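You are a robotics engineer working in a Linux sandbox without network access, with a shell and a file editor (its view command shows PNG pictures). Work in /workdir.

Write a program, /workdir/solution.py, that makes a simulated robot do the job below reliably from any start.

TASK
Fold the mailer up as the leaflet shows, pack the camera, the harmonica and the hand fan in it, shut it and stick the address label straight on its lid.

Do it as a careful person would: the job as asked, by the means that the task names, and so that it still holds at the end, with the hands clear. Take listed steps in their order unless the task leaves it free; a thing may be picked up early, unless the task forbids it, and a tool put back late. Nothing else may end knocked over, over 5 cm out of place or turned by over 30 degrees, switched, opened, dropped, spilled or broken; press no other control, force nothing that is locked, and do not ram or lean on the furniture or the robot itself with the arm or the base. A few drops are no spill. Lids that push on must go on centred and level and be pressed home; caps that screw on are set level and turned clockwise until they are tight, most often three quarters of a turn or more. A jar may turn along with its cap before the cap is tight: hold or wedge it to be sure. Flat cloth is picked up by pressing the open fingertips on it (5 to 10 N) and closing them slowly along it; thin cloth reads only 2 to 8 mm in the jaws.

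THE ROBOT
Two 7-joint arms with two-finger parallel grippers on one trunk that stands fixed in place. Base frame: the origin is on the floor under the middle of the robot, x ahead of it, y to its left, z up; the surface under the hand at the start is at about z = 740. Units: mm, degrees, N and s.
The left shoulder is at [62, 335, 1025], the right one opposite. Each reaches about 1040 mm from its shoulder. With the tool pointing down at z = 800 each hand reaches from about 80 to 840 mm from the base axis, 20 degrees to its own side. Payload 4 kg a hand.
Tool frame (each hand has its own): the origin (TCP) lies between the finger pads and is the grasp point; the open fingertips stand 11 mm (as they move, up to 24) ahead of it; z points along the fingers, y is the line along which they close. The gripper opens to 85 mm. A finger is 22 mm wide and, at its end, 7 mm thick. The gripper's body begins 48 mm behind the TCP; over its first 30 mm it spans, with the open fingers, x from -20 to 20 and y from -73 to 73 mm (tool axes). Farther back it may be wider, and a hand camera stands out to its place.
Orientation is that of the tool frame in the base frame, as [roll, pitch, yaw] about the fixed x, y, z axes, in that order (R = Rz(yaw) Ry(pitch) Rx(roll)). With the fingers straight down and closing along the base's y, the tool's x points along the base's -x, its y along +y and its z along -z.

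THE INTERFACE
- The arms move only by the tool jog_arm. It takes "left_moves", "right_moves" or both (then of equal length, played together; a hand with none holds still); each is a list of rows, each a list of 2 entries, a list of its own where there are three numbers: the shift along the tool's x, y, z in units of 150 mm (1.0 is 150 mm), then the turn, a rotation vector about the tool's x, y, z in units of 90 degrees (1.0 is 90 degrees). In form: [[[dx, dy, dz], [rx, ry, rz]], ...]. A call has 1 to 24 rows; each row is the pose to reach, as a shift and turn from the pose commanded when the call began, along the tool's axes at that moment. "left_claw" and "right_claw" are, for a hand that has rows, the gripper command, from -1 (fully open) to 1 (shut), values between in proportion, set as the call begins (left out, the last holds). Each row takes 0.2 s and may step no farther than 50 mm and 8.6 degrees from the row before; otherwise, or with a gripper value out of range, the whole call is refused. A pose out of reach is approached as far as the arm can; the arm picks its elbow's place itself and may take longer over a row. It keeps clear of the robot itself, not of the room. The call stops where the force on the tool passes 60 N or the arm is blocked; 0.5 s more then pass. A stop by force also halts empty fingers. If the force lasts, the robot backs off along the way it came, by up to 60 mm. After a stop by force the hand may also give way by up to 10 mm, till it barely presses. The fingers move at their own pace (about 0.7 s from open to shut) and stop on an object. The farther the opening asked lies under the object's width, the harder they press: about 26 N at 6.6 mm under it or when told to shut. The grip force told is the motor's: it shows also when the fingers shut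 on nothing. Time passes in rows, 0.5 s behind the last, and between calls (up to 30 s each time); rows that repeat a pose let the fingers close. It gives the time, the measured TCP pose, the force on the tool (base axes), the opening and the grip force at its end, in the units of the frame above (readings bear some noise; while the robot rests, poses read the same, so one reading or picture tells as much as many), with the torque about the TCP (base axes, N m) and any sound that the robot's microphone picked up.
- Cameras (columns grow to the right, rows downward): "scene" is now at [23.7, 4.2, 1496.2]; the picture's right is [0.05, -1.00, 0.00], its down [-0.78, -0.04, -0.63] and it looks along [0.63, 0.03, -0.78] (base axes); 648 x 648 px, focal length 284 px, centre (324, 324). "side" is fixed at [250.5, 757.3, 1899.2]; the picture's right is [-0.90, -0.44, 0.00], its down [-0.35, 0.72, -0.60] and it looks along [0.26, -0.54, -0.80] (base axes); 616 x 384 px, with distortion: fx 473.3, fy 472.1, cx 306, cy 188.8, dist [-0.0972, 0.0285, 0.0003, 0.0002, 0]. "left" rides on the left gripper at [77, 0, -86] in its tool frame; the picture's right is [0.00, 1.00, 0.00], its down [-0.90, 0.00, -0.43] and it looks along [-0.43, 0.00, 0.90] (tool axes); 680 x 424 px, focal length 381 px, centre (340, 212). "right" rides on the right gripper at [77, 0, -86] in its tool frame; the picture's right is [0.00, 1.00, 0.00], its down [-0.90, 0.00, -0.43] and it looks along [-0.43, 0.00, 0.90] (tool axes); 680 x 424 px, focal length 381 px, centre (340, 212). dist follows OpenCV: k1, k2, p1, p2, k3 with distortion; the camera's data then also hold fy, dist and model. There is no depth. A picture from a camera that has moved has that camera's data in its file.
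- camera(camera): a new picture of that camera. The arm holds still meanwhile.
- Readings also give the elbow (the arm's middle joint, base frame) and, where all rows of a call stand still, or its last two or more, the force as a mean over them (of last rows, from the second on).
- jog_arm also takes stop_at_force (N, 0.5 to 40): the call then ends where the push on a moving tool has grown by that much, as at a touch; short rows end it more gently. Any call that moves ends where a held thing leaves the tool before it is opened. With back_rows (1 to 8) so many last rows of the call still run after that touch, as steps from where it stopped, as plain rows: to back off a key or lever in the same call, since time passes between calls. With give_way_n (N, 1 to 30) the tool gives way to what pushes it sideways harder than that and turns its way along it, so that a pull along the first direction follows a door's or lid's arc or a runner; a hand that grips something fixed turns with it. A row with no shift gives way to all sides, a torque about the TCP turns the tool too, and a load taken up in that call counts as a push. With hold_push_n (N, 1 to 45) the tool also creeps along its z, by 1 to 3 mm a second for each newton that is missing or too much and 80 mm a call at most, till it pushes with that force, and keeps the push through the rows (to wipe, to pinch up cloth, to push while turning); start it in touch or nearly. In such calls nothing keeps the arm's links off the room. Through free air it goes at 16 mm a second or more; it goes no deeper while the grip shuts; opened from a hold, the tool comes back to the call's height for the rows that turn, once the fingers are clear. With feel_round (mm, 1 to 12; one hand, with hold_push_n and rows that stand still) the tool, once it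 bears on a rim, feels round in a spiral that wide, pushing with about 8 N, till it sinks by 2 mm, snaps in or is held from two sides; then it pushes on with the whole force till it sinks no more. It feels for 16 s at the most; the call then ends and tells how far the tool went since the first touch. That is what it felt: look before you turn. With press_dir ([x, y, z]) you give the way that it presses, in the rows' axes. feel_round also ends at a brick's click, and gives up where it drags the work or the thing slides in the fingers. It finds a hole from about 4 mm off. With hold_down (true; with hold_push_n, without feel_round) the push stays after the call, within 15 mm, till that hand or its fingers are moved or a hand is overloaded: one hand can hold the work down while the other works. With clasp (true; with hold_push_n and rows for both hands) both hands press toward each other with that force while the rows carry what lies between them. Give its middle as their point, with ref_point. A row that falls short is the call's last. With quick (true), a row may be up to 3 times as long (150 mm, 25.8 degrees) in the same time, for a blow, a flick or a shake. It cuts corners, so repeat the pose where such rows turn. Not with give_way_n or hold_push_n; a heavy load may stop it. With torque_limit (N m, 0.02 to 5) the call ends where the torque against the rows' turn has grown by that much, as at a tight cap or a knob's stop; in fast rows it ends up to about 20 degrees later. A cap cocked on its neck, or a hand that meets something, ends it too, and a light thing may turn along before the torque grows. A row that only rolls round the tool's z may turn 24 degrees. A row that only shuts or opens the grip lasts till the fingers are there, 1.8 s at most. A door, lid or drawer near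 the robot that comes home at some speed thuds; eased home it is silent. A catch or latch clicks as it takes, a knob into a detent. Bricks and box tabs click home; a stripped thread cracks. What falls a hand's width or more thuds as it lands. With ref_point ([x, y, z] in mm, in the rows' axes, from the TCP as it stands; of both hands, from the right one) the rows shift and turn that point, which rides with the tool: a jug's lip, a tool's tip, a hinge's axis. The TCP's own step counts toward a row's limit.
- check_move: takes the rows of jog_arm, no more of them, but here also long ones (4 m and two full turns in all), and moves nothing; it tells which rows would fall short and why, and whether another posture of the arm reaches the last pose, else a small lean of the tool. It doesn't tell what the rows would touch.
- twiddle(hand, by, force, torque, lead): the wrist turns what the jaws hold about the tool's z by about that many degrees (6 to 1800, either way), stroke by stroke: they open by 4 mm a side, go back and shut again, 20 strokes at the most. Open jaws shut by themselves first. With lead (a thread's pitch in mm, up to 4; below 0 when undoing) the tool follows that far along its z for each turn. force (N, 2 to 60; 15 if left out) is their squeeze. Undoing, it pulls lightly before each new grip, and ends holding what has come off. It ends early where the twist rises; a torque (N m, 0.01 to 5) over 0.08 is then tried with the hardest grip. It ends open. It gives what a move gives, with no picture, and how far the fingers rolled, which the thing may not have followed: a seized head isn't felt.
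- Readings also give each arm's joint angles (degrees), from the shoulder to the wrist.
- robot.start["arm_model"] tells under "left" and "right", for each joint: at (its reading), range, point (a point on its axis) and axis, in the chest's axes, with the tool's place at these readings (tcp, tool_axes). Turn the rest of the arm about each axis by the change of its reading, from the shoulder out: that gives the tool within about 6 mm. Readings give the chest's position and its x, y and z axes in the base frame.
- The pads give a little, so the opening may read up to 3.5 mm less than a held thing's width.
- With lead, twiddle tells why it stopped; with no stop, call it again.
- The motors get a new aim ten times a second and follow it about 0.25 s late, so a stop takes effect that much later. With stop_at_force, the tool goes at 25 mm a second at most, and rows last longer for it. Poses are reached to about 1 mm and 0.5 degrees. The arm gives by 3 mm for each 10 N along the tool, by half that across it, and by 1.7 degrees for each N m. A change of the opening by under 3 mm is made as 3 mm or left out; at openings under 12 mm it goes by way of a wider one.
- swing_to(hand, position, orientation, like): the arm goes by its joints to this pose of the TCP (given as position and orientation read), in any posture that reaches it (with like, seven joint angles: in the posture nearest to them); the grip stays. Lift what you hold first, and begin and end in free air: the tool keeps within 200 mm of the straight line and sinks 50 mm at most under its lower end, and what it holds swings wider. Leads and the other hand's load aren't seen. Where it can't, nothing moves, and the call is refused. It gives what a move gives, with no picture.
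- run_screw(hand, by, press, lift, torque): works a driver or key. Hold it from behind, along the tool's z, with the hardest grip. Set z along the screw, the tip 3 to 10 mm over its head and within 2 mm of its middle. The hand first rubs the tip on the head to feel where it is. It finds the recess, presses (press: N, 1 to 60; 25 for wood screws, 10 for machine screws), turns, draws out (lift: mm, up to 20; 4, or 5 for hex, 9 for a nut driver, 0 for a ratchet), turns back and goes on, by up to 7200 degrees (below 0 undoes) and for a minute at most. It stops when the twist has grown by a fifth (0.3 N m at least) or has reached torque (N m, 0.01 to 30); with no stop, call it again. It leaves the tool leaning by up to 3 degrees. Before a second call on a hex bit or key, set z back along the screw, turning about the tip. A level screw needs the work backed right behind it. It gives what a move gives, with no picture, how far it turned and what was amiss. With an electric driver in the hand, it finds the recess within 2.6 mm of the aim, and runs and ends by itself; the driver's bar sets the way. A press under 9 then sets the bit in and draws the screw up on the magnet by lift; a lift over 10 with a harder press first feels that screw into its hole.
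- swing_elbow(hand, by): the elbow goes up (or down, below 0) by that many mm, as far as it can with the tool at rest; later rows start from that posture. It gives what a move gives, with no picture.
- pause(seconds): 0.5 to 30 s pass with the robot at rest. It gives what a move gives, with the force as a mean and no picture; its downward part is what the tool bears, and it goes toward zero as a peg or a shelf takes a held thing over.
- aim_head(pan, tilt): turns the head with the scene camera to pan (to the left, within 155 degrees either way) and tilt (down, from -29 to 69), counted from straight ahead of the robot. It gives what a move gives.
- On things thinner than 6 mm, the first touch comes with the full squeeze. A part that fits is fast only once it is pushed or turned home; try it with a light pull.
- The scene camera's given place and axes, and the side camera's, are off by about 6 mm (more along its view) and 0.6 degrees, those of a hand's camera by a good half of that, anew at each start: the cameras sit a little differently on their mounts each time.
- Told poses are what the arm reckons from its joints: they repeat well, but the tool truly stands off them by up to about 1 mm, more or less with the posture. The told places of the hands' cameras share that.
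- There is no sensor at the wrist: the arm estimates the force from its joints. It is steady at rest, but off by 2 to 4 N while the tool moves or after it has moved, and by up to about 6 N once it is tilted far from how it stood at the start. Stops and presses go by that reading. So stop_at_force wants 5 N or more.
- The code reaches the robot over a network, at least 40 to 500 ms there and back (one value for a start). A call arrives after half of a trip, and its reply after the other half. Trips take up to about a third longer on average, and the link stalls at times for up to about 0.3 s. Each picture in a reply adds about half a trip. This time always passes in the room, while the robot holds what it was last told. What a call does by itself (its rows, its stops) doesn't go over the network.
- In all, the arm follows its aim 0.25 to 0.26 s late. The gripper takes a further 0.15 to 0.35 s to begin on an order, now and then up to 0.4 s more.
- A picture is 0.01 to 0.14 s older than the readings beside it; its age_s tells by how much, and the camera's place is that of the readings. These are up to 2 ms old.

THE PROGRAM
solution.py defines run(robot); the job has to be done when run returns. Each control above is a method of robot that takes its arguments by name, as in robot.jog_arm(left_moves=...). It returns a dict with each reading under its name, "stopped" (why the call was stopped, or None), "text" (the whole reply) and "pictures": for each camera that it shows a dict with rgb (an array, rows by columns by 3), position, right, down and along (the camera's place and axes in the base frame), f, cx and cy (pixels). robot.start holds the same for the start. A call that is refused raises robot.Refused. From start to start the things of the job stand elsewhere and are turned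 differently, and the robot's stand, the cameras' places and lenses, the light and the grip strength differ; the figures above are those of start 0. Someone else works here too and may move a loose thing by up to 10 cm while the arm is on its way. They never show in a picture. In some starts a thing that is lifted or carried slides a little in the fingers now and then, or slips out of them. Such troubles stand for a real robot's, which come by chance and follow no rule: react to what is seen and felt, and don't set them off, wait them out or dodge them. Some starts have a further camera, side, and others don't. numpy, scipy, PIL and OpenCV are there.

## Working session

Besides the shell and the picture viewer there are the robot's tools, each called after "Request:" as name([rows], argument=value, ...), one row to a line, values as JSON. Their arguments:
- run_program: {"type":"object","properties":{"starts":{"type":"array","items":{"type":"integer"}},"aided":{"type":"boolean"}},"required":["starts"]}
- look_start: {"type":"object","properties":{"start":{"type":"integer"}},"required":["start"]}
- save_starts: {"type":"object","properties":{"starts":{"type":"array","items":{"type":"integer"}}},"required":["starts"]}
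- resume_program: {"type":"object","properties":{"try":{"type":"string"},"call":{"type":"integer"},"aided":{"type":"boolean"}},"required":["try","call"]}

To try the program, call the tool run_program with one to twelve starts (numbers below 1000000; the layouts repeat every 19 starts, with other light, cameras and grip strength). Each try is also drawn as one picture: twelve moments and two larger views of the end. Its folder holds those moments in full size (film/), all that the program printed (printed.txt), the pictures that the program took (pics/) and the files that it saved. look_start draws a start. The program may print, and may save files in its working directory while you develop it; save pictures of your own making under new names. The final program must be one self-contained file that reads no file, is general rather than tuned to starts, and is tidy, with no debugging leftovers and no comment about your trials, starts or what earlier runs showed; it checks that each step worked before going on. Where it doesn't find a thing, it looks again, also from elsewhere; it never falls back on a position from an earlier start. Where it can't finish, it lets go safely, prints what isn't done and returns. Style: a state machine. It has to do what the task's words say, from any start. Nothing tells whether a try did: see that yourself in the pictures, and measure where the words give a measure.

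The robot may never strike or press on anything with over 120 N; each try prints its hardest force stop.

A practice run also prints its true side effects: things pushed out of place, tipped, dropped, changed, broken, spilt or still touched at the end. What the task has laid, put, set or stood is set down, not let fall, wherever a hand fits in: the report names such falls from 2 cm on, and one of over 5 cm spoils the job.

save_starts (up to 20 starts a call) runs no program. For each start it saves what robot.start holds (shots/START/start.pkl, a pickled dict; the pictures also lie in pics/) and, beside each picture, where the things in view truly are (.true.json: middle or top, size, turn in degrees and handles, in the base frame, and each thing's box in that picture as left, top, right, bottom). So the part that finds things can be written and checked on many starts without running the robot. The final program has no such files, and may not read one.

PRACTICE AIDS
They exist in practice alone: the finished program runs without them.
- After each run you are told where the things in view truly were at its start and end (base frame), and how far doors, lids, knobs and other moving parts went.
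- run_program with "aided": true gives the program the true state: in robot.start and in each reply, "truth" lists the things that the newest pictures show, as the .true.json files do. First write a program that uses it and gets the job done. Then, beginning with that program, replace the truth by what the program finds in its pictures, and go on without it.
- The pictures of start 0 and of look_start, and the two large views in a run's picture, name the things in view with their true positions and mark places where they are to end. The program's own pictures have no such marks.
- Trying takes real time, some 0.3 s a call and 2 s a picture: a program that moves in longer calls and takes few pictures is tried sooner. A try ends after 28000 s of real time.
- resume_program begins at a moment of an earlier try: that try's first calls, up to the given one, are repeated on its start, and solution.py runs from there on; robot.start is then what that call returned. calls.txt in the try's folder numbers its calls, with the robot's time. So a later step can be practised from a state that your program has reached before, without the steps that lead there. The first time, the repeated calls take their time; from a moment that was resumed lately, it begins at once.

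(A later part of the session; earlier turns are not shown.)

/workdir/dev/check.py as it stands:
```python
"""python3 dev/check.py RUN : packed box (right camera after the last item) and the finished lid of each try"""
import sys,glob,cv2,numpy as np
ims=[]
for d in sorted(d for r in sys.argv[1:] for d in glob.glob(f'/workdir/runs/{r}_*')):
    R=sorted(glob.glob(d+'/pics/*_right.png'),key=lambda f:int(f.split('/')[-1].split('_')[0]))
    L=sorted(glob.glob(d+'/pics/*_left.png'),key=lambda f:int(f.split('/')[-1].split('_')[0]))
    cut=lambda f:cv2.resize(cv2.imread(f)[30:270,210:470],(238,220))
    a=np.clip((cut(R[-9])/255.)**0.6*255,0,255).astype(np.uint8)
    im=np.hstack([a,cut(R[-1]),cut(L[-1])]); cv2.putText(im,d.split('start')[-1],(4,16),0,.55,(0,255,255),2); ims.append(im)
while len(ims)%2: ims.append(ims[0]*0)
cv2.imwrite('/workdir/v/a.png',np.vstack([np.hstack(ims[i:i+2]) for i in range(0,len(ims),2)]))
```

Request:
run_program(starts=[3002,3003,3004,3005,3006,3007,3008,3009,3010,3011])

```text
start 3002: the program ran to its end; ended at 1021 s after 504 calls; force stops 1, the hardest at 60 N; side effects: none; picture: runs/142_start3002/film.png
truly, at the start (base frame, mm): mailer middle [420.0, -34.0, 741.0], turned -83.0 degrees; camera middle [588.0, -354.0, 750.0], turned -36.0 degrees; mailer inside top [424.0, -34.0, 743.0], turned -83.0 degrees; harmonica middle [422.0, -371.0, 749.0], turned 90.0 degrees; hand fan middle [750.0, -205.0, 748.0], turned -110.0 degrees; address label middle [480.0, 370.0, 815.0], turned -102.0 degrees; mailer left outer wall middle [403.0, 103.0, 741.0], turned to 0.0 degrees (shut 90.0, open 0.0); mailer left wall top middle [398.0, 140.0, 741.0], turned to 0.0 degrees (shut 90.0, open 0.0); mailer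 left back ear middle [500.0, 106.0, 741.0], turned to 0.0 degrees (shut 90.0, open 0.0); mailer right inner wall middle [447.0, -246.0, 741.0], turned to 0.0 degrees (shut 90.0, open 0.0); mailer left inner wall middle [393.0, 177.0, 741.0], turned to 0.0 degrees (shut 90.0, open 0.0); mailer right wall top middle [443.0, -209.0, 741.0], turned to 0.0 degrees (shut 90.0, open 0.0); mailer left front ear middle [307.0, 81.0, 741.0], turned to -0.0 degrees (shut 90.0, open 0.0); mailer back wall middle [518.0, -22.0, 741.0], turned to -0.0 degrees (shut 90.0, open 0.0); mailer left lid wing middle [600.0, 108.0, 741.0], turned to 0.0 degrees (shut 90.0, open 0.0); mailer right outer wall middle [438.0, -171.0, 741.0], turned to 0.0 degrees (shut 90.0, open 0.0)
truly, at the end (base frame, mm): mailer middle [460.0, 14.0, 741.0], turned -90.0 degrees; camera middle [461.0, 37.0, 753.0], turned 0.0 degrees; mailer inside top [464.0, 13.0, 743.0], turned -90.0 degrees; harmonica middle [461.0, -23.0, 752.0], turned 0.0 degrees; hand fan middle [448.0, 12.0, 771.0], turned -87.0 degrees; address label middle [464.0, 12.0, 810.0], turned -90.0 degrees; mailer left wall top middle [460.0, 114.0, 811.0], turned to 89.8 degrees (shut 90.0, open 0.0); mailer right wall top middle [459.0, -87.0, 811.0], turned to 90.0 degrees (shut 90.0, open 0.0); mailer left outer wall middle [460.0, 117.0, 776.0], turned to 89.6 degrees (shut 90.0, open 0.0); mailer left lid wing middle [461.0, 104.0, 782.0], turned to 93.8 degrees (shut 90.0, open 0.0); mailer right outer wall middle [459.0, -90.0, 776.0], turned to 89.6 degrees (shut 90.0, open 0.0); mailer right lid wing middle [460.0, -77.0, 782.0], turned to 93.9 degrees (shut 90.0, open 0.0); mailer left front ear middle [424.0, 114.0,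 775.0], turned to 89.6 degrees (shut 90.0, open 0.0); mailer right front ear middle [424.0, -87.0, 775.0], turned to 89.6 degrees (shut 90.0, open 0.0); mailer left inner wall middle [460.0, 110.0, 777.0], turned to 89.6 degrees (shut 90.0, open 0.0); mailer right inner wall middle [459.0, -83.0, 777.0], turned to 89.4 degrees (shut 90.0, open 0.0)
truly, parts that move: mailer left outer wall turns from 90 (shut) to 0 (open) degrees: 0 at the start, 0 to 90.4 on the way, 89.6 at the end; mailer left wall top turns from 90 (shut) to 0 (open) degrees: 0 at the start, -1.1 to 99 on the way, 89.8 at the end; mailer left back ear turns from 90 (shut) to 0 (open) degrees: 0 at the start, -3.1 to 90 on the way, 89.6 at the end; mailer right inner wall turns from 90 (shut) to 0 (open) degrees: 0 at the start, 0 to 106 on the way, 89.4 at the end; mailer left inner wall turns from 90 (shut) to 0 (open) degrees: 0 at the start, 0 to 107.2 on the way, 89.6 at the end; mailer right wall top turns from 90 (shut) to 0 (open) degrees: 0 at the start, 0 to 99.1 on the way, 90 at the end; mailer left front ear turns from 90 (shut) to 0 (open) degrees: -0 at the start, -77.2 to 168 on the way, 89.6 at the end; mailer back wall turns from 90 (shut) to 0 (open) degrees: -0 at the start, -0 to 91.1 on the way, 90.6 at the end

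start 3003: the program ran to its end; ended at 916 s after 395 calls; force stops 0; side effects: none; picture: runs/142_start3003/film.png
truly, at the start (base frame, mm): mailer middle [404.0, -94.0, 741.0], turned -72.0 degrees; camera middle [464.0, -458.0, 750.0], turned 7.0 degrees; mailer inside top [408.0, -93.0, 743.0], turned -72.0 degrees; harmonica middle [351.0, -401.0, 749.0], turned -138.0 degrees; hand fan middle [656.0, -388.0, 748.0], turned -165.0 degrees; address label middle [597.0, 216.0, 815.0], turned -79.0 degrees; mailer left back ear middle [458.0, 58.0, 741.0], turned to 0.0 degrees (shut 90.0, open 0.0); mailer left outer wall middle [362.0, 37.0, 741.0], turned to 0.0 degrees (shut 90.0, open 0.0); mailer back wall middle [498.0, -64.0, 741.0], turned to -0.0 degrees (shut 90.0, open 0.0); mailer left lid wing middle [555.0, 78.0, 741.0], turned to 0.0 degrees (shut 90.0, open 0.0); mailer left wall top middle [351.0, 73.0, 741.0], turned to 0.0 degrees (shut 90.0, open 0.0); mailer left inner wall middle [339.0, 109.0, 741.0], turned to 0.0 degrees (shut 90.0, open 0.0); mailer lid middle [591.0, -35.0, 741.0], turned to -0.0 degrees (shut 90.0, open 0.0); mailer right inner wall middle [469.0, -297.0, 741.0], turned to 0.0 degrees (shut 90.0, open 0.0); mailer left front ear middle [273.0, -1.0, 741.0], turned to -0.0 degrees (shut 90.0, open 0.0); mailer right wall top middle [458.0, -262.0, 741.0], turned to 0.0 degrees (shut 90.0, open 0.0)
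truly, at the end (base frame, mm): mailer middle [467.0, 11.0, 741.0], turned -90.0 degrees; camera middle [469.0, 35.0, 753.0], turned -180.0 degrees; mailer inside top [471.0, 11.0, 743.0], turned -90.0 degrees; harmonica middle [471.0, -25.0, 752.0], turned 0.0 degrees; hand fan middle [459.0, 9.0, 771.0], turned -90.0 degrees; address label middle [471.0, 9.0, 810.0], turned -90.0 degrees; mailer left wall top middle [467.0, 111.0, 810.0], turned to 91.9 degrees (shut 90.0, open 0.0); mailer right wall top middle [467.0, -89.0, 811.0], turned to 89.7 degrees (shut 90.0, open 0.0); mailer left outer wall middle [467.0, 115.0, 776.0], turned to 89.6 degrees (shut 90.0, open 0.0); mailer left lid wing middle [468.0, 101.0, 782.0], turned to 95.4 degrees (shut 90.0, open 0.0); mailer right outer wall middle [467.0, -92.0, 776.0], turned to 89.6 degrees (shut 90.0, open 0.0); mailer right lid wing middle [468.0, -79.0, 782.0], turned to 93.1 degrees (shut 90.0, open 0.0); mailer left front ear middle [431.0, 111.0, 775.0], turned to 89.6 degrees (shut 90.0, open 0.0); mailer right front ear middle [431.0, -89.0, 775.0], turned to 89.6 degrees (shut 90.0, open 0.0); mailer left inner wall middle [467.0, 108.0, 776.0], turned to 87.5 degrees (shut 90.0, open 0.0); mailer right inner wall middle [467.0, -85.0, 777.0], turned to 89.7 degrees (shut 90.0, open 0.0)
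truly, parts that move: mailer left back ear turns from 90 (shut) to 0 (open) degrees: 0 at the start, -2.6 to 90 on the way, 89.6 at the end; mailer left outer wall turns from 90 (shut) to 0 (open) degrees: 0 at the start, 0 to 90.4 on the way, 89.6 at the end; mailer back wall turns from 90 (shut) to 0 (open) degrees: -0 at the start, -0 to 91.1 on the way, 90.6 at the end; mailer left lid wing turns from 90 (shut) to 0 (open) degrees: 0 at the start, 0 to 168.1 on the way, 95.4 at the end; mailer left wall top turns from 90 (shut) to 0 (open) degrees: 0 at the start, -1.3 to 98.8 on the way, 91.9 at the end; mailer left inner wall turns from 90 (shut) to 0 (open) degrees: 0 at the start, 0 to 108.3 on the way, 87.5 at the end; mailer lid turns from 90 (shut) to 0 (open) degrees: -0 at the start, -17.2 to 91.5 on the way, 91.5 at the end; mailer right inner wall turns from 90 (shut) to 0 (open) degrees: 0 at the start, 0 to 100.4 on the way, 89.7 at the end

start 3004: the program ran to its end; ended at 622 s after 382 calls; force stops 0; side effects: none; picture: runs/142_start3004/film.png
truly, at the start (base frame, mm): mailer middle [373.0, -15.0, 741.0], turned -89.0 degrees; camera middle [422.0, -415.0, 750.0], turned -77.0 degrees; mailer inside top [377.0, -15.0, 743.0], turned -89.0 degrees; harmonica middle [704.0, -291.0, 749.0], turned 48.0 degrees; hand fan middle [559.0, -345.0, 748.0], turned -129.0 degrees; address label middle [595.0, 304.0, 815.0], turned -86.0 degrees; mailer right inner wall middle [377.0, -228.0, 741.0], turned to 0.0 degrees (shut 90.0, open 0.0); mailer right back ear middle [473.0, -142.0, 741.0], turned to 0.0 degrees (shut 90.0, open 0.0); mailer left back ear middle [467.0, 116.0, 741.0], turned to 0.0 degrees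 (shut 90.0, open 0.0); mailer right lid wing middle [571.0, -129.0, 741.0], turned to 0.0 degrees (shut 90.0, open 0.0); mailer right wall top middle [376.0, -191.0, 741.0], turned to 0.0 degrees (shut 90.0, open 0.0); mailer left outer wall middle [370.0, 123.0, 741.0], turned to 0.0 degrees (shut 90.0, open 0.0); mailer back wall middle [471.0, -13.0, 741.0], turned to -0.0 degrees (shut 90.0, open 0.0); mailer left wall top middle [369.0, 161.0, 741.0], turned to 0.0 degrees (shut 90.0, open 0.0); mailer left lid wing middle [566.0, 107.0, 741.0], turned to 0.0 degrees (shut 90.0, open 0.0); mailer right outer wall middle [376.0, -153.0, 741.0], turned to 0.0 degrees (shut 90.0, open 0.0)
truly, at the end (base frame, mm): mailer middle [463.0, 9.0, 741.0], turned -90.0 degrees; camera middle [466.0, 35.0, 753.0], turned 0.0 degrees; mailer inside top [467.0, 9.0, 743.0], turned -90.0 degrees; harmonica middle [463.0, -26.0, 752.0], turned 179.0 degrees; hand fan middle [454.0, 10.0, 771.0], turned -90.0 degrees; address label middle [595.0, 304.0, 815.0], turned -86.0 degrees; mailer tuck flap middle [567.0, 8.0, 961.0], turned to -0.6 degrees (shut 90.0, open 0.0); mailer left lid wing middle [544.0, 127.0, 872.0], turned to 0.9 degrees (shut 90.0, open 0.0); mailer lid middle [544.0, 9.0, 871.0], turned to -13.4 degrees (shut 90.0, open 0.0); mailer right lid wing middle [541.0, -109.0, 872.0], turned to 5.0 degrees (shut 90.0, open 0.0); mailer right wall top middle [462.0, -91.0, 810.0], turned to 92.3 degrees (shut 90.0, open 0.0); mailer left wall top middle [464.0, 109.0, 810.0], turned to 90.4 degrees (shut 90.0, open 0.0); mailer left back ear middle [500.0, 109.0, 775.0], turned to 89.6 degrees (shut 90.0, open 0.0); mailer back wall middle [528.0, 9.0, 776.0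], turned to 89.2 degrees (shut 90.0, open 0.0); mailer right outer wall middle [462.0, -94.0, 776.0], turned to 89.6 degrees (shut 90.0, open 0.0); mailer right front ear middle [427.0, -91.0, 775.0], turned to 89.6 degrees (shut 90.0, open 0.0)
truly, parts that move: mailer right inner wall turns from 90 (shut) to 0 (open) degrees: 0 at the start, -0.2 to 99.7 on the way, 87.1 at the end; mailer right back ear turns from 90 (shut) to 0 (open) degrees: 0 at the start, -3 to 90 on the way, 89.6 at the end; mailer left back ear turns from 90 (shut) to 0 (open) degrees: 0 at the start, -3 to 90 on the way, 89.6 at the end; mailer right lid wing turns from 90 (shut) to 0 (open) degrees: 0 at the start, 0 to 20.3 on the way, 5 at the end; mailer right wall top turns from 90 (shut) to 0 (open) degrees: 0 at the start, -0.2 to 99.3 on the way, 92.3 at the end; mailer left outer wall turns from 90 (shut) to 0 (open) degrees: 0 at the start, 0 to 90.4 on the way, 89.6 at the end; mailer back wall turns from 90 (shut) to 0 (open) degrees: -0 at the start, -0 to 89.2 on the way, 89.2 at the end; mailer left wall top turns from 90 (shut) to 0 (open) degrees: 0 at the start, -1.3 to 98.8 on the way, 90.4 at the end
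Stopped because a hand could not reach its pose. Not done: fold the right wing, fold the left wing, fold the tuck flap, shut the lid, peel the label, lay the label on, press the label down.

start 3005: the program ran to its end; ended at 853 s after 413 calls; force stops 0; side effects: none; picture: runs/142_start3005/film.png
truly, at the start (base frame, mm): mailer middle [524.0, -70.0, 741.0], turned -113.0 degrees; camera middle [361.0, -322.0, 750.0], turned 7.0 degrees; mailer inside top [528.0, -72.0, 743.0], turned -113.0 degrees; harmonica middle [659.0, -388.0, 749.0], turned 107.0 degrees; hand fan middle [545.0, -408.0, 748.0], turned -126.0 degrees; address label middle [560.0, 243.0, 815.0], turned -72.0 degrees; mailer front wall middle [434.0, -32.0, 741.0], turned to 0.0 degrees (shut 90.0, open 0.0); mailer right inner wall middle [440.0, -266.0, 741.0], turned to 0.0 degrees (shut 90.0, open 0.0); mailer right wall top middle [454.0, -232.0, 741.0], turned to 0.0 degrees (shut 90.0, open 0.0); mailer left front ear middle [486.0, 86.0, 741.0], turned to -0.0 degrees (shut 90.0, open 0.0); mailer right outer wall middle [469.0, -197.0, 741.0], turned to 0.0 degrees (shut 90.0, open 0.0); mailer right back ear middle [562.0, -227.0, 741.0], turned to 0.0 degrees (shut 90.0, open 0.0); mailer right front ear middle [384.0, -150.0, 741.0], turned to -0.0 degrees (shut 90.0, open 0.0); mailer left outer wall middle [579.0, 56.0, 741.0], turned to 0.0 degrees (shut 90.0, open 0.0); mailer left wall top middle [594.0, 91.0, 741.0], turned to 0.0 degrees (shut 90.0, open 0.0); mailer right lid wing middle [657.0, -257.0, 741.0], turned to 0.0 degrees (shut 90.0, open 0.0)
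truly, at the end (base frame, mm): mailer middle [461.0, 11.0, 741.0], turned -90.0 degrees; camera middle [463.0, 37.0, 753.0], turned -179.0 degrees; mailer inside top [465.0, 11.0, 743.0], turned -90.0 degrees; harmonica middle [464.0, -24.0, 752.0], turned -179.0 degrees; hand fan middle [452.0, 10.0, 771.0], turned -90.0 degrees; address label middle [464.0, 9.0, 810.0], turned -90.0 degrees; mailer right wall top middle [462.0, -89.0, 810.0], turned to 90.6 degrees (shut 90.0, open 0.0); mailer left wall top middle [461.0, 111.0, 811.0], turned to 89.8 degrees (shut 90.0, open 0.0); mailer right outer wall middle [462.0, -93.0, 776.0], turned to 89.6 degrees (shut 90.0, open 0.0); mailer left outer wall middle [461.0, 114.0, 776.0], turned to 89.6 degrees (shut 90.0, open 0.0); mailer right lid wing middle [463.0, -79.0, 782.0], turned to 94.6 degrees (shut 90.0, open 0.0); mailer left lid wing middle [462.0, 101.0, 782.0], turned to 93.7 degrees (shut 90.0, open 0.0); mailer right front ear middle [426.0, -89.0, 775.0], turned to 89.6 degrees (shut 90.0, open 0.0); mailer left front ear middle [425.0, 111.0, 775.0], turned to 89.6 degrees (shut 90.0, open 0.0); mailer right inner wall middle [462.0, -86.0, 776.0], turned to 88.8 degrees (shut 90.0, open 0.0); mailer left inner wall middle [461.0, 107.0, 777.0], turned to 89.6 degrees (shut 90.0, open 0.0)
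truly, parts that move: mailer front wall turns from 90 (shut) to 0 (open) degrees: 0 at the start, 0 to 161.6 on the way, 89.4 at the end; mailer right inner wall turns from 90 (shut) to 0 (open) degrees: 0 at the start, -0.3 to 109.3 on the way, 88.8 at the end; mailer right wall top turns from 90 (shut) to 0 (open) degrees: 0 at the start, -0.2 to 99.1 on the way, 90.6 at the end; mailer left front ear turns from 90 (shut) to 0 (open) degrees: -0 at the start, -78.8 to 170.2 on the way, 89.6 at the end; mailer right outer wall turns from 90 (shut) to 0 (open) degrees: 0 at the start, 0 to 90.4 on the way, 89.6 at the end; mailer right back ear turns from 90 (shut) to 0 (open) degrees: 0 at the start, -3.5 to 90 on the way, 89.6 at the end; mailer right front ear turns from 90 (shut) to 0 (open) degrees: -0 at the start, -78.8 to 167.3 on the way, 89.6 at the end; mailer left outer wall turns from 90 (shut) to 0 (open) degrees: 0 at the start, 0 to 90.4 on the way, 89.6 at the end

start 3006: the program ran to its end; ended at 827 s after 433 calls; force stops 0; side effects: none; picture: runs/142_start3006/film.png
truly, at the start (base frame, mm): mailer middle [546.0, -128.0, 741.0], turned -42.0 degrees; camera middle [398.0, -498.0, 750.0], turned -142.0 degrees; mailer inside top [548.0, -125.0, 743.0], turned -42.0 degrees; harmonica middle [504.0, -377.0, 749.0], turned -69.0 degrees; hand fan middle [638.0, -416.0, 748.0], turned 122.0 degrees; address label middle [385.0, 234.0, 815.0], turned -102.0 degrees; mailer left inner wall middle [386.0, 14.0, 741.0], turned to 0.0 degrees (shut 90.0, open 0.0); mailer left wall top middle [414.0, -11.0, 741.0], turned to 0.0 degrees (shut 90.0, open 0.0); mailer left outer wall middle [443.0, -36.0, 741.0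], turned to 0.0 degrees (shut 90.0, open 0.0); mailer left front ear middle [385.0, -115.0, 741.0], turned to -0.0 degrees (shut 90.0, open 0.0); mailer left back ear middle [514.0, 31.0, 741.0], turned to 0.0 degrees (shut 90.0, open 0.0); label feeder middle [422.0, 226.0, 777.0], turned -102.0 degrees; mailer front wall middle [480.0, -201.0, 741.0], turned to 0.0 degrees (shut 90.0, open 0.0); mailer left lid wing middle [588.0, 97.0, 741.0], turned to 0.0 degrees (shut 90.0, open 0.0); mailer back wall middle [611.0, -54.0, 741.0], turned to -0.0 degrees (shut 90.0, open 0.0); mailer lid middle [676.0, 19.0, 741.0], turned to -0.0 degrees (shut 90.0, open 0.0)
truly, at the end (base frame, mm): mailer middle [467.0, 6.0, 741.0], turned -90.0 degrees; camera middle [471.0, 31.0, 753.0], turned 1.0 degrees; mailer inside top [471.0, 6.0, 743.0], turned -90.0 degrees; harmonica middle [471.0, -30.0, 752.0], turned 0.0 degrees; hand fan middle [456.0, 7.0, 771.0], turned 92.0 degrees; address label middle [464.0, 4.0, 810.0], turned -88.0 degrees; mailer left wall top middle [466.0, 106.0, 810.0], turned to 90.7 degrees (shut 90.0, open 0.0); label feeder middle [422.0, 226.0, 777.0], turned -102.0 degrees; mailer right wall top middle [468.0, -94.0, 811.0], turned to 87.6 degrees (shut 90.0, open 0.0); mailer left outer wall middle [466.0, 109.0, 776.0], turned to 89.6 degrees (shut 90.0, open 0.0); mailer left lid wing middle [468.0, 96.0, 782.0], turned to 93.8 degrees (shut 90.0, open 0.0); mailer right outer wall middle [468.0, -98.0, 776.0], turned to 89.6 degrees (shut 90.0, open 0.0); mailer right lid wing middle [469.0, -85.0, 782.0], turned to 93.3 degrees (shut 90.0, open 0.0); mailer left front ear middle [431.0, 106.0, 775.0], turned to 89.6 degrees (shut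 90.0, open 0.0); mailer right front ear middle [433.0, -94.0, 775.0], turned to 89.6 degrees (shut 90.0, open 0.0); mailer left inner wall middle [466.0, 102.0, 776.0], turned to 88.7 degrees (shut 90.0, open 0.0)
truly, parts that move: mailer left inner wall turns from 90 (shut) to 0 (open) degrees: 0 at the start, 0 to 108.4 on the way, 88.7 at the end; mailer left wall top turns from 90 (shut) to 0 (open) degrees: 0 at the start, -1 to 98.9 on the way, 90.7 at the end; mailer left outer wall turns from 90 (shut) to 0 (open) degrees: 0 at the start, 0 to 90.4 on the way, 89.6 at the end; mailer left front ear turns from 90 (shut) to 0 (open) degrees: -0 at the start, -78.8 to 170.8 on the way, 89.6 at the end; mailer left back ear turns from 90 (shut) to 0 (open) degrees: 0 at the start, -2.3 to 90 on the way, 89.6 at the end; mailer front wall turns from 90 (shut) to 0 (open) degrees: 0 at the start, 0 to 161.5 on the way, 89.4 at the end; mailer left lid wing turns from 90 (shut) to 0 (open) degrees: 0 at the start, 0 to 167.4 on the way, 93.8 at the end; mailer back wall turns from 90 (shut) to 0 (open) degrees: -0 at the start, -0 to 91.1 on the way, 90.6 at the end

start 3007: the program ran to its end; ended at 800 s after 434 calls; force stops 0; side effects: none; picture: runs/142_start3007/film.png
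truly, at the start (base frame, mm): mailer middle [393.0, 14.0, 741.0], turned -79.0 degrees; camera middle [378.0, -306.0, 750.0], turned -161.0 degrees; mailer inside top [397.0, 15.0, 743.0], turned -79.0 degrees; harmonica middle [539.0, -393.0, 749.0], turned -64.0 degrees; hand fan middle [581.0, -215.0, 748.0], turned -141.0 degrees; address label middle [535.0, 439.0, 815.0], turned -100.0 degrees; mailer left lid wing middle [562.0, 168.0, 741.0], turned to 0.0 degrees (shut 90.0, open 0.0); mailer left back ear middle [463.0, 159.0, 741.0], turned to 0.0 degrees (shut 90.0, open 0.0); mailer lid middle [585.0, 52.0, 741.0], turned to -0.0 degrees (shut 90.0, open 0.0); mailer back wall middle [490.0, 33.0, 741.0], turned to -0.0 degrees (shut 90.0, open 0.0); mailer right inner wall middle [434.0, -195.0, 741.0], turned to 0.0 degrees (shut 90.0, open 0.0); mailer left outer wall middle [366.0, 149.0, 741.0], turned to 0.0 degrees (shut 90.0, open 0.0); mailer tuck flap middle [676.0, 70.0, 741.0], turned to -0.0 degrees (shut 90.0, open 0.0); mailer left wall top middle [359.0, 187.0, 741.0], turned to 0.0 degrees (shut 90.0, open 0.0); mailer right wall top middle [427.0, -158.0, 741.0], turned to 0.0 degrees (shut 90.0, open 0.0); mailer left inner wall middle [351.0, 223.0, 741.0], turned to 0.0 degrees (shut 90.0, open 0.0)
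truly, at the end (base frame, mm): mailer middle [469.0, 10.0, 741.0], turned -91.0 degrees; camera middle [469.0, 35.0, 753.0], turned -1.0 degrees; mailer inside top [473.0, 10.0, 743.0], turned -91.0 degrees; harmonica middle [470.0, -26.0, 752.0], turned -1.0 degrees; address label middle [468.0, 10.0, 810.0], turned -91.0 degrees; mailer right wall top middle [466.0, -90.0, 811.0], turned to 90.0 degrees (shut 90.0, open 0.0); mailer left wall top middle [471.0, 110.0, 810.0], turned to 92.5 degrees (shut 90.0, open 0.0); mailer right outer wall middle [466.0, -94.0, 776.0], turned to 89.6 degrees (shut 90.0, open 0.0); mailer right lid wing middle [467.0, -81.0, 782.0], turned to 93.6 degrees (shut 90.0, open 0.0); mailer left outer wall middle [471.0, 113.0, 776.0], turned to 89.6 degrees (shut 90.0, open 0.0); mailer left lid wing middle [472.0, 100.0, 782.0], turned to 93.9 degrees (shut 90.0, open 0.0); mailer right front ear middle [431.0, -89.0, 775.0], turned to 89.6 degrees (shut 90.0, open 0.0); mailer left front ear middle [436.0, 111.0, 775.0], turned to 89.6 degrees (shut 90.0, open 0.0); mailer right inner wall middle [466.0, -87.0, 777.0], turned to 89.4 degrees (shut 90.0, open 0.0); mailer left inner wall middle [471.0, 106.0, 776.0], turned to 86.9 degrees (shut 90.0, open 0.0); mailer right back ear middle [501.0, -91.0, 774.0], turned to 89.6 degrees (shut 90.0, open 0.0)
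truly, parts that move: mailer left lid wing turns from 90 (shut) to 0 (open) degrees: 0 at the start, 0 to 165.5 on the way, 93.9 at the end; mailer left back ear turns from 90 (shut) to 0 (open) degrees: 0 at the start, -2.5 to 90 on the way, 89.6 at the end; mailer lid turns from 90 (shut) to 0 (open) degrees: -0 at the start, -18.2 to 91.5 on the way, 91.5 at the end; mailer back wall turns from 90 (shut) to 0 (open) degrees: -0 at the start, -0 to 91.1 on the way, 90.6 at the end; mailer right inner wall turns from 90 (shut) to 0 (open) degrees: 0 at the start, 0 to 100.8 on the way, 89.4 at the end; mailer left outer wall turns from 90 (shut) to 0 (open) degrees: 0 at the start, 0 to 90.4 on the way, 89.6 at the end; mailer tuck flap turns from 90 (shut) to 0 (open) degrees: -0 at the start, -0.7 to 113.7 on the way, 88.1 at the end; mailer left wall top turns from 90 (shut) to 0 (open) degrees: 0 at the start, -1.2 to 98.9 on the way, 92.5 at the end

start 3008: the program ran to its end; ended at 931 s after 423 calls; force stops 0; side effects: none; picture: runs/142_start3008/film.png
truly, at the start (base frame, mm): mailer middle [564.0, -92.0, 741.0], turned -84.0 degrees; camera middle [448.0, -330.0, 750.0], turned -33.0 degrees; mailer inside top [568.0, -92.0, 743.0], turned -84.0 degrees; harmonica middle [701.0, -403.0, 749.0], turned -85.0 degrees; hand fan middle [527.0, -522.0, 748.0], turned -108.0 degrees; address label middle [676.0, 193.0, 815.0], turned -89.0 degrees; mailer right inner wall middle [586.0, -304.0, 741.0], turned to 0.0 degrees (shut 90.0, open 0.0); mailer right wall top middle [582.0, -267.0, 741.0], turned to 0.0 degrees (shut 90.0, open 0.0); mailer right outer wall middle [578.0, -230.0, 741.0], turned to 0.0 degrees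 (shut 90.0, open 0.0); mailer right front ear middle [481.0, -231.0, 741.0], turned to -0.0 degrees (shut 90.0, open 0.0); mailer left outer wall middle [549.0, 45.0, 741.0], turned to 0.0 degrees (shut 90.0, open 0.0); mailer left wall top middle [545.0, 83.0, 741.0], turned to 0.0 degrees (shut 90.0, open 0.0); mailer left inner wall middle [541.0, 120.0, 741.0], turned to 0.0 degrees (shut 90.0, open 0.0); mailer left front ear middle [453.0, 25.0, 741.0], turned to -0.0 degrees (shut 90.0, open 0.0); mailer right back ear middle [674.0, -210.0, 741.0], turned to 0.0 degrees (shut 90.0, open 0.0); mailer left back ear middle [647.0, 46.0, 741.0], turned to 0.0 degrees (shut 90.0, open 0.0)
truly, at the end (base frame, mm): mailer middle [470.0, 13.0, 741.0], turned -90.0 degrees; camera middle [470.0, 38.0, 753.0], turned 0.0 degrees; mailer inside top [474.0, 13.0, 743.0], turned -90.0 degrees; harmonica middle [471.0, -23.0, 752.0], turned 0.0 degrees; hand fan middle [457.0, 11.0, 771.0], turned -88.0 degrees; address label middle [467.0, 14.0, 810.0], turned -89.0 degrees; mailer left wall top middle [470.0, 113.0, 811.0], turned to 89.9 degrees (shut 90.0, open 0.0); mailer right wall top middle [470.0, -87.0, 811.0], turned to 89.8 degrees (shut 90.0, open 0.0); mailer left outer wall middle [470.0, 116.0, 776.0], turned to 89.6 degrees (shut 90.0, open 0.0); mailer left lid wing middle [471.0, 103.0, 782.0], turned to 93.1 degrees (shut 90.0, open 0.0); mailer right outer wall middle [470.0, -91.0, 776.0], turned to 89.6 degrees (shut 90.0, open 0.0); mailer right lid wing middle [471.0, -77.0, 782.0], turned to 95.1 degrees (shut 90.0, open 0.0); mailer left front ear middle [434.0, 113.0, 775.0], turned to 89.6 degrees (shut 90.0, open 0.0); mailer right front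 ear middle [434.0, -87.0, 775.0], turned to 89.6 degrees (shut 90.0, open 0.0); mailer left inner wall middle [470.0, 109.0, 777.0], turned to 89.5 degrees (shut 90.0, open 0.0); mailer right inner wall middle [470.0, -84.0, 777.0], turned to 89.6 degrees (shut 90.0, open 0.0)
truly, parts that move: mailer right inner wall turns from 90 (shut) to 0 (open) degrees: 0 at the start, 0 to 105.3 on the way, 89.6 at the end; mailer right wall top turns from 90 (shut) to 0 (open) degrees: 0 at the start, 0 to 99.1 on the way, 89.8 at the end; mailer right outer wall turns from 90 (shut) to 0 (open) degrees: 0 at the start, 0 to 90.4 on the way, 89.6 at the end; mailer right front ear turns from 90 (shut) to 0 (open) degrees: -0 at the start, -77.6 to 170.7 on the way, 89.6 at the end; mailer left outer wall turns from 90 (shut) to 0 (open) degrees: 0 at the start, 0 to 90.4 on the way, 89.6 at the end; mailer left wall top turns from 90 (shut) to 0 (open) degrees: 0 at the start, -1.2 to 98.7 on the way, 89.9 at the end; mailer left inner wall turns from 90 (shut) to 0 (open) degrees: 0 at the start, 0 to 108.7 on the way, 89.5 at the end; mailer left front ear turns from 90 (shut) to 0 (open) degrees: -0 at the start, -77.6 to 167.3 on the way, 89.6 at the end

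start 3009: the program ran to its end; ended at 807 s after 401 calls; force stops 0; side effects: none; picture: runs/142_start3009/film.png
truly, at the start (base frame, mm): mailer middle [448.0, 117.0, 741.0], turned -150.0 degrees; camera middle [310.0, -281.0, 750.0], turned 32.0 degrees; mailer inside top [450.0, 113.0, 743.0], turned -150.0 degrees; harmonica middle [423.0, -309.0, 749.0], turned -123.0 degrees; hand fan middle [588.0, -410.0, 748.0], turned 93.0 degrees; address label middle [444.0, 424.0, 815.0], turned -84.0 degrees; mailer left outer wall middle [567.0, 186.0, 741.0], turned to 0.0 degrees (shut 90.0, open 0.0); mailer left front ear middle [511.0, 265.0, 741.0], turned to -0.0 degrees (shut 90.0, open 0.0); mailer left wall top middle [600.0, 205.0, 741.0], turned to 0.0 degrees (shut 90.0, open 0.0); mailer right lid wing middle [444.0, -112.0, 741.0], turned to 0.0 degrees (shut 90.0, open 0.0); mailer tuck flap middle [593.0, -133.0, 741.0], turned to -0.0 degrees (shut 90.0, open 0.0); mailer front wall middle [399.0, 201.0, 741.0], turned to 0.0 degrees (shut 90.0, open 0.0); mailer left back ear middle [608.0, 97.0, 741.0], turned to 0.0 degrees (shut 90.0, open 0.0); mailer left inner wall middle [632.0, 223.0, 741.0], turned to 0.0 degrees (shut 90.0, open 0.0); mailer back wall middle [497.0, 31.0, 741.0], turned to -0.0 degrees (shut 90.0, open 0.0); mailer lid middle [546.0, -53.0, 741.0], turned to -0.0 degrees (shut 90.0, open 0.0)
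truly, at the end (base frame, mm): mailer middle [465.0, 9.0, 741.0], turned -91.0 degrees; mailer inside top [469.0, 8.0, 743.0], turned -91.0 degrees; hand fan middle [456.0, 11.0, 771.0], turned 89.0 degrees; address label middle [470.0, 11.0, 810.0], turned -89.0 degrees; mailer right wall top middle [462.0, -92.0, 810.0], turned to 92.0 degrees (shut 90.0, open 0.0); mailer left wall top middle [467.0, 109.0, 811.0], turned to 89.2 degrees (shut 90.0, open 0.0); mailer right outer wall middle [462.0, -95.0, 776.0], turned to 89.6 degrees (shut 90.0, open 0.0); mailer right lid wing middle [464.0, -81.0, 782.0], turned to 95.8 degrees (shut 90.0, open 0.0); mailer left outer wall middle [467.0, 112.0, 776.0], turned to 89.6 degrees (shut 90.0, open 0.0); mailer left lid wing middle [468.0, 99.0, 782.0], turned to 92.9 degrees (shut 90.0, open 0.0); mailer right front ear middle [427.0, -91.0, 775.0], turned to 89.6 degrees (shut 90.0, open 0.0); mailer left front ear middle [432.0, 109.0, 775.0], turned to 89.6 degrees (shut 90.0, open 0.0); mailer right inner wall middle [463.0, -88.0, 776.0], turned to 87.4 degrees (shut 90.0, open 0.0); mailer left inner wall middle [467.0, 105.0, 777.0], turned to 90.2 degrees (shut 90.0, open 0.0); mailer right back ear middle [497.0, -92.0, 774.0], turned to 89.6 degrees (shut 90.0, open 0.0); mailer left back ear middle [502.0, 108.0, 774.0], turned to 89.6 degrees (shut 90.0, open 0.0)
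truly, parts that move: mailer left outer wall turns from 90 (shut) to 0 (open) degrees: 0 at the start, 0 to 90.4 on the way, 89.6 at the end; mailer left front ear turns from 90 (shut) to 0 (open) degrees: -0 at the start, -78.3 to 170.5 on the way, 89.6 at the end; mailer left wall top turns from 90 (shut) to 0 (open) degrees: 0 at the start, -1.2 to 98.8 on the way, 89.2 at the end; mailer right lid wing turns from 90 (shut) to 0 (open) degrees: 0 at the start, 0 to 169.8 on the way, 95.8 at the end; mailer tuck flap turns from 90 (shut) to 0 (open) degrees: -0 at the start, -0.4 to 110 on the way, 88.1 at the end; mailer front wall turns from 90 (shut) to 0 (open) degrees: 0 at the start, 0 to 161.3 on the way, 89.4 at the end; mailer left back ear turns from 90 (shut) to 0 (open) degrees: 0 at the start, -2.5 to 90 on the way, 89.6 at the end; mailer left inner wall turns from 90 (shut) to 0 (open) degrees: 0 at the start, 0 to 106.9 on the way, 90.2 at the end

start 3010: the program ran to its end; ended at 799 s after 411 calls; force stops 0; side effects: none; picture: runs/142_start3010/film.png
truly, at the start (base frame, mm): mailer middle [397.0, -11.0, 741.0], turned -65.0 degrees; camera middle [352.0, -453.0, 750.0], turned -124.0 degrees; mailer inside top [401.0, -9.0, 743.0], turned -65.0 degrees; harmonica middle [587.0, -250.0, 749.0], turned -118.0 degrees; hand fan middle [596.0, -421.0, 748.0], turned 126.0 degrees; address label middle [353.0, 381.0, 815.0], turned -118.0 degrees; mailer back wall middle [486.0, 31.0, 741.0], turned to -0.0 degrees (shut 90.0, open 0.0); mailer left back ear middle [430.0, 147.0, 741.0], turned to 0.0 degrees (shut 90.0, open 0.0); mailer lid middle [574.0, 73.0, 741.0], turned to -0.0 degrees (shut 90.0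, open 0.0); mailer left outer wall middle [338.0, 113.0, 741.0], turned to 0.0 degrees (shut 90.0, open 0.0); mailer left lid wing middle [524.0, 179.0, 741.0], turned to 0.0 degrees (shut 90.0, open 0.0); mailer left wall top middle [321.0, 148.0, 741.0], turned to 0.0 degrees (shut 90.0, open 0.0); mailer right back ear middle [540.0, -86.0, 741.0], turned to 0.0 degrees (shut 90.0, open 0.0); mailer front wall middle [308.0, -53.0, 741.0], turned to 0.0 degrees (shut 90.0, open 0.0); mailer left inner wall middle [306.0, 181.0, 741.0], turned to 0.0 degrees (shut 90.0, open 0.0); mailer right lid wing middle [625.0, -34.0, 741.0], turned to 0.0 degrees (shut 90.0, open 0.0)
truly, at the end (base frame, mm): mailer middle [465.0, 8.0, 741.0], turned -90.0 degrees; camera middle [466.0, 35.0, 753.0], turned 0.0 degrees; mailer inside top [469.0, 8.0, 743.0], turned -90.0 degrees; harmonica middle [467.0, -25.0, 752.0], turned 0.0 degrees; hand fan middle [451.0, 10.0, 771.0], turned 92.0 degrees; address label middle [463.0, 8.0, 810.0], turned -89.0 degrees; mailer right wall top middle [466.0, -92.0, 810.0], turned to 91.8 degrees (shut 90.0, open 0.0); mailer left wall top middle [465.0, 108.0, 811.0], turned to 89.5 degrees (shut 90.0, open 0.0); label feeder middle [387.0, 362.0, 777.0], turned -118.0 degrees; mailer right outer wall middle [466.0, -95.0, 776.0], turned to 89.6 degrees (shut 90.0, open 0.0); mailer left outer wall middle [465.0, 112.0, 776.0], turned to 89.6 degrees (shut 90.0, open 0.0); mailer left lid wing middle [466.0, 99.0, 782.0], turned to 93.0 degrees (shut 90.0, open 0.0); mailer right lid wing middle [467.0, -82.0, 782.0], turned to 94.0 degrees (shut 90.0, open 0.0); mailer right front ear middle [430.0, -92.0, 775.0], turned to 89.6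 degrees (shut 90.0, open 0.0); mailer left front ear middle [430.0, 108.0, 775.0], turned to 89.6 degrees (shut 90.0, open 0.0); mailer left inner wall middle [465.0, 105.0, 777.0], turned to 89.9 degrees (shut 90.0, open 0.0)
truly, parts that move: mailer back wall turns from 90 (shut) to 0 (open) degrees: -0 at the start, -0 to 91.1 on the way, 90.6 at the end; mailer left back ear turns from 90 (shut) to 0 (open) degrees: 0 at the start, -3.8 to 90 on the way, 89.6 at the end; mailer lid turns from 90 (shut) to 0 (open) degrees: -0 at the start, -16.3 to 91.5 on the way, 91.5 at the end; mailer left outer wall turns from 90 (shut) to 0 (open) degrees: 0 at the start, 0 to 90.4 on the way, 89.6 at the end; mailer left lid wing turns from 90 (shut) to 0 (open) degrees: 0 at the start, 0 to 165.8 on the way, 93 at the end; mailer left wall top turns from 90 (shut) to 0 (open) degrees: 0 at the start, -1.2 to 98.5 on the way, 89.5 at the end; mailer right back ear turns from 90 (shut) to 0 (open) degrees: 0 at the start, -3.8 to 90 on the way, 89.6 at the end; mailer front wall turns from 90 (shut) to 0 (open) degrees: 0 at the start, 0 to 161.5 on the way, 89.4 at the end

start 3011: the program ran to its end; ended at 835 s after 441 calls; force stops 0; side effects: none; picture: runs/142_start3011/film.png
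truly, at the start (base frame, mm): mailer middle [411.0, 51.0, 741.0], turned -120.0 degrees; camera middle [404.0, -245.0, 750.0], turned 15.0 degrees; mailer inside top [415.0, 49.0, 743.0], turned -120.0 degrees; harmonica middle [358.0, -389.0, 749.0], turned -28.0 degrees; hand fan middle [677.0, -355.0, 748.0], turned 20.0 degrees; address label middle [401.0, 359.0, 815.0], turned -80.0 degrees; mailer left wall top middle [499.0, 204.0, 741.0], turned to 0.0 degrees (shut 90.0, open 0.0); mailer left outer wall middle [480.0, 171.0, 741.0], turned to 0.0 degrees (shut 90.0, open 0.0); mailer left inner wall middle [518.0, 236.0, 741.0], turned to 0.0 degrees (shut 90.0, open 0.0); mailer left back ear middle [560.0, 114.0, 741.0], turned to 0.0 degrees (shut 90.0, open 0.0); mailer left front ear middle [391.0, 211.0, 741.0], turned to -0.0 degrees (shut 90.0, open 0.0); mailer right lid wing middle [522.0, -149.0, 741.0], turned to 0.0 degrees (shut 90.0, open 0.0); label feeder middle [438.0, 366.0, 777.0], turned -80.0 degrees; mailer right back ear middle [431.0, -109.0, 741.0], turned to 0.0 degrees (shut 90.0, open 0.0); mailer left lid wing middle [640.0, 55.0, 741.0], turned to 0.0 degrees (shut 90.0, open 0.0); mailer back wall middle [497.0, 2.0, 741.0], turned to -0.0 degrees (shut 90.0, open 0.0)
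truly, at the end (base frame, mm): mailer middle [458.0, 10.0, 741.0], turned -90.0 degrees; camera middle [463.0, 36.0, 753.0], turned -180.0 degrees; mailer inside top [462.0, 10.0, 743.0], turned -90.0 degrees; harmonica middle [462.0, -27.0, 752.0], turned 1.0 degrees; hand fan middle [450.0, 12.0, 771.0], turned 90.0 degrees; address label middle [456.0, 9.0, 810.0], turned -89.0 degrees; mailer right wall top middle [459.0, -91.0, 811.0], turned to 90.2 degrees (shut 90.0, open 0.0); mailer left wall top middle [457.0, 110.0, 811.0], turned to 88.0 degrees (shut 90.0, open 0.0); label feeder middle [438.0, 366.0, 777.0], turned -80.0 degrees; mailer right outer wall middle [459.0, -94.0, 776.0], turned to 89.6 degrees (shut 90.0, open 0.0); mailer right lid wing middle [460.0, -80.0, 782.0], turned to 94.5 degrees (shut 90.0, open 0.0); mailer left outer wall middle [457.0, 113.0, 776.0], turned to 89.6 degrees (shut 90.0, open 0.0); mailer left lid wing middle [458.0, 99.0, 782.0], turned to 94.8 degrees (shut 90.0, open 0.0); mailer right front ear middle [423.0, -91.0, 775.0], turned to 89.6 degrees (shut 90.0, open 0.0); mailer left front ear middle [422.0, 109.0, 775.0], turned to 89.6 degrees (shut 90.0, open 0.0); mailer right inner wall middle [459.0, -87.0, 776.0], turned to 89.2 degrees (shut 90.0, open 0.0)
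truly, parts that move: mailer left wall top turns from 90 (shut) to 0 (open) degrees: 0 at the start, -1.2 to 98.8 on the way, 88 at the end; mailer left outer wall turns from 90 (shut) to 0 (open) degrees: 0 at the start, 0 to 90.4 on the way, 89.6 at the end; mailer left inner wall turns from 90 (shut) to 0 (open) degrees: 0 at the start, 0 to 108.3 on the way, 91.4 at the end; mailer left back ear turns from 90 (shut) to 0 (open) degrees: 0 at the start, -3.1 to 90 on the way, 89.6 at the end; mailer left front ear turns from 90 (shut) to 0 (open) degrees: -0 at the start, -78 to 167.4 on the way, 89.6 at the end; mailer right lid wing turns from 90 (shut) to 0 (open) degrees: 0 at the start, 0 to 168.4 on the way, 94.5 at the end; mailer right back ear turns from 90 (shut) to 0 (open) degrees: 0 at the start, -3.1 to 90 on the way, 89.6 at the end; mailer left lid wing turns from 90 (shut) to 0 (open) degrees: 0 at the start, 0 to 169 on the way, 94.8 at the end
```

```bash
cd /workdir && python3 dev/check.py 142 && cat runs/142_start3004/printed.txt | tail -30 && tail -60 runs/142_start3004/calls.txt
```

```text
Stopped because a hand could not reach its pose. Not done: fold the right wing, fold the left wing, fold the tuck flap, shut the lid, peel the label, lay the label on, press the label down.
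323 574.9 s jog_arm
324 576.0 s jog_arm
325 576.9 s jog_arm
326 577.6 s jog_arm
327 578.4 s jog_arm
328 579.1 s jog_arm
329 579.9 s jog_arm
330 580.7 s jog_arm
331 581.4 s jog_arm
332 582.2 s jog_arm
333 582.9 s jog_arm
334 583.7 s jog_arm
335 584.9 s jog_arm
336 585.7 s jog_arm
337 586.4 s jog_arm
338 587.2 s jog_arm
339 587.9 s jog_arm
340 588.7 s jog_arm
341 589.4 s jog_arm
342 590.2 s jog_arm
343 591.0 s jog_arm
344 591.7 s jog_arm
345 592.5 s jog_arm
346 593.3 s jog_arm
347 594.3 s jog_arm
348 595.0 s jog_arm
349 595.8 s jog_arm
350 596.7 s jog_arm
351 597.4 s jog_arm
352 598.2 s jog_arm
353 598.9 s jog_arm
354 599.7 s jog_arm
355 600.5 s jog_arm
356 601.2 s jog_arm
357 602.0 s jog_arm
358 602.7 s jog_arm
359 603.7 s jog_arm
360 604.4 s jog_arm
361 605.2 s jog_arm
362 605.9 s jog_arm
363 606.7 s jog_arm
364 607.5 s jog_arm
365 608.2 s jog_arm
366 609.0 s jog_arm
367 609.7 s jog_arm
368 610.5 s jog_arm
369 611.2 s jog_arm
370 612.0 s jog_arm
371 613.0 s jog_arm
372 613.7 s jog_arm
373 614.5 s jog_arm
374 615.2 s jog_arm
375 616.2 s jog_arm
376 617.1 s jog_arm
377 617.9 s jog_arm
378 618.6 s jog_arm
379 619.6 s jog_arm
380 620.3 s jog_arm
381 621.1 s jog_arm
382 621.8 s jog_arm
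```

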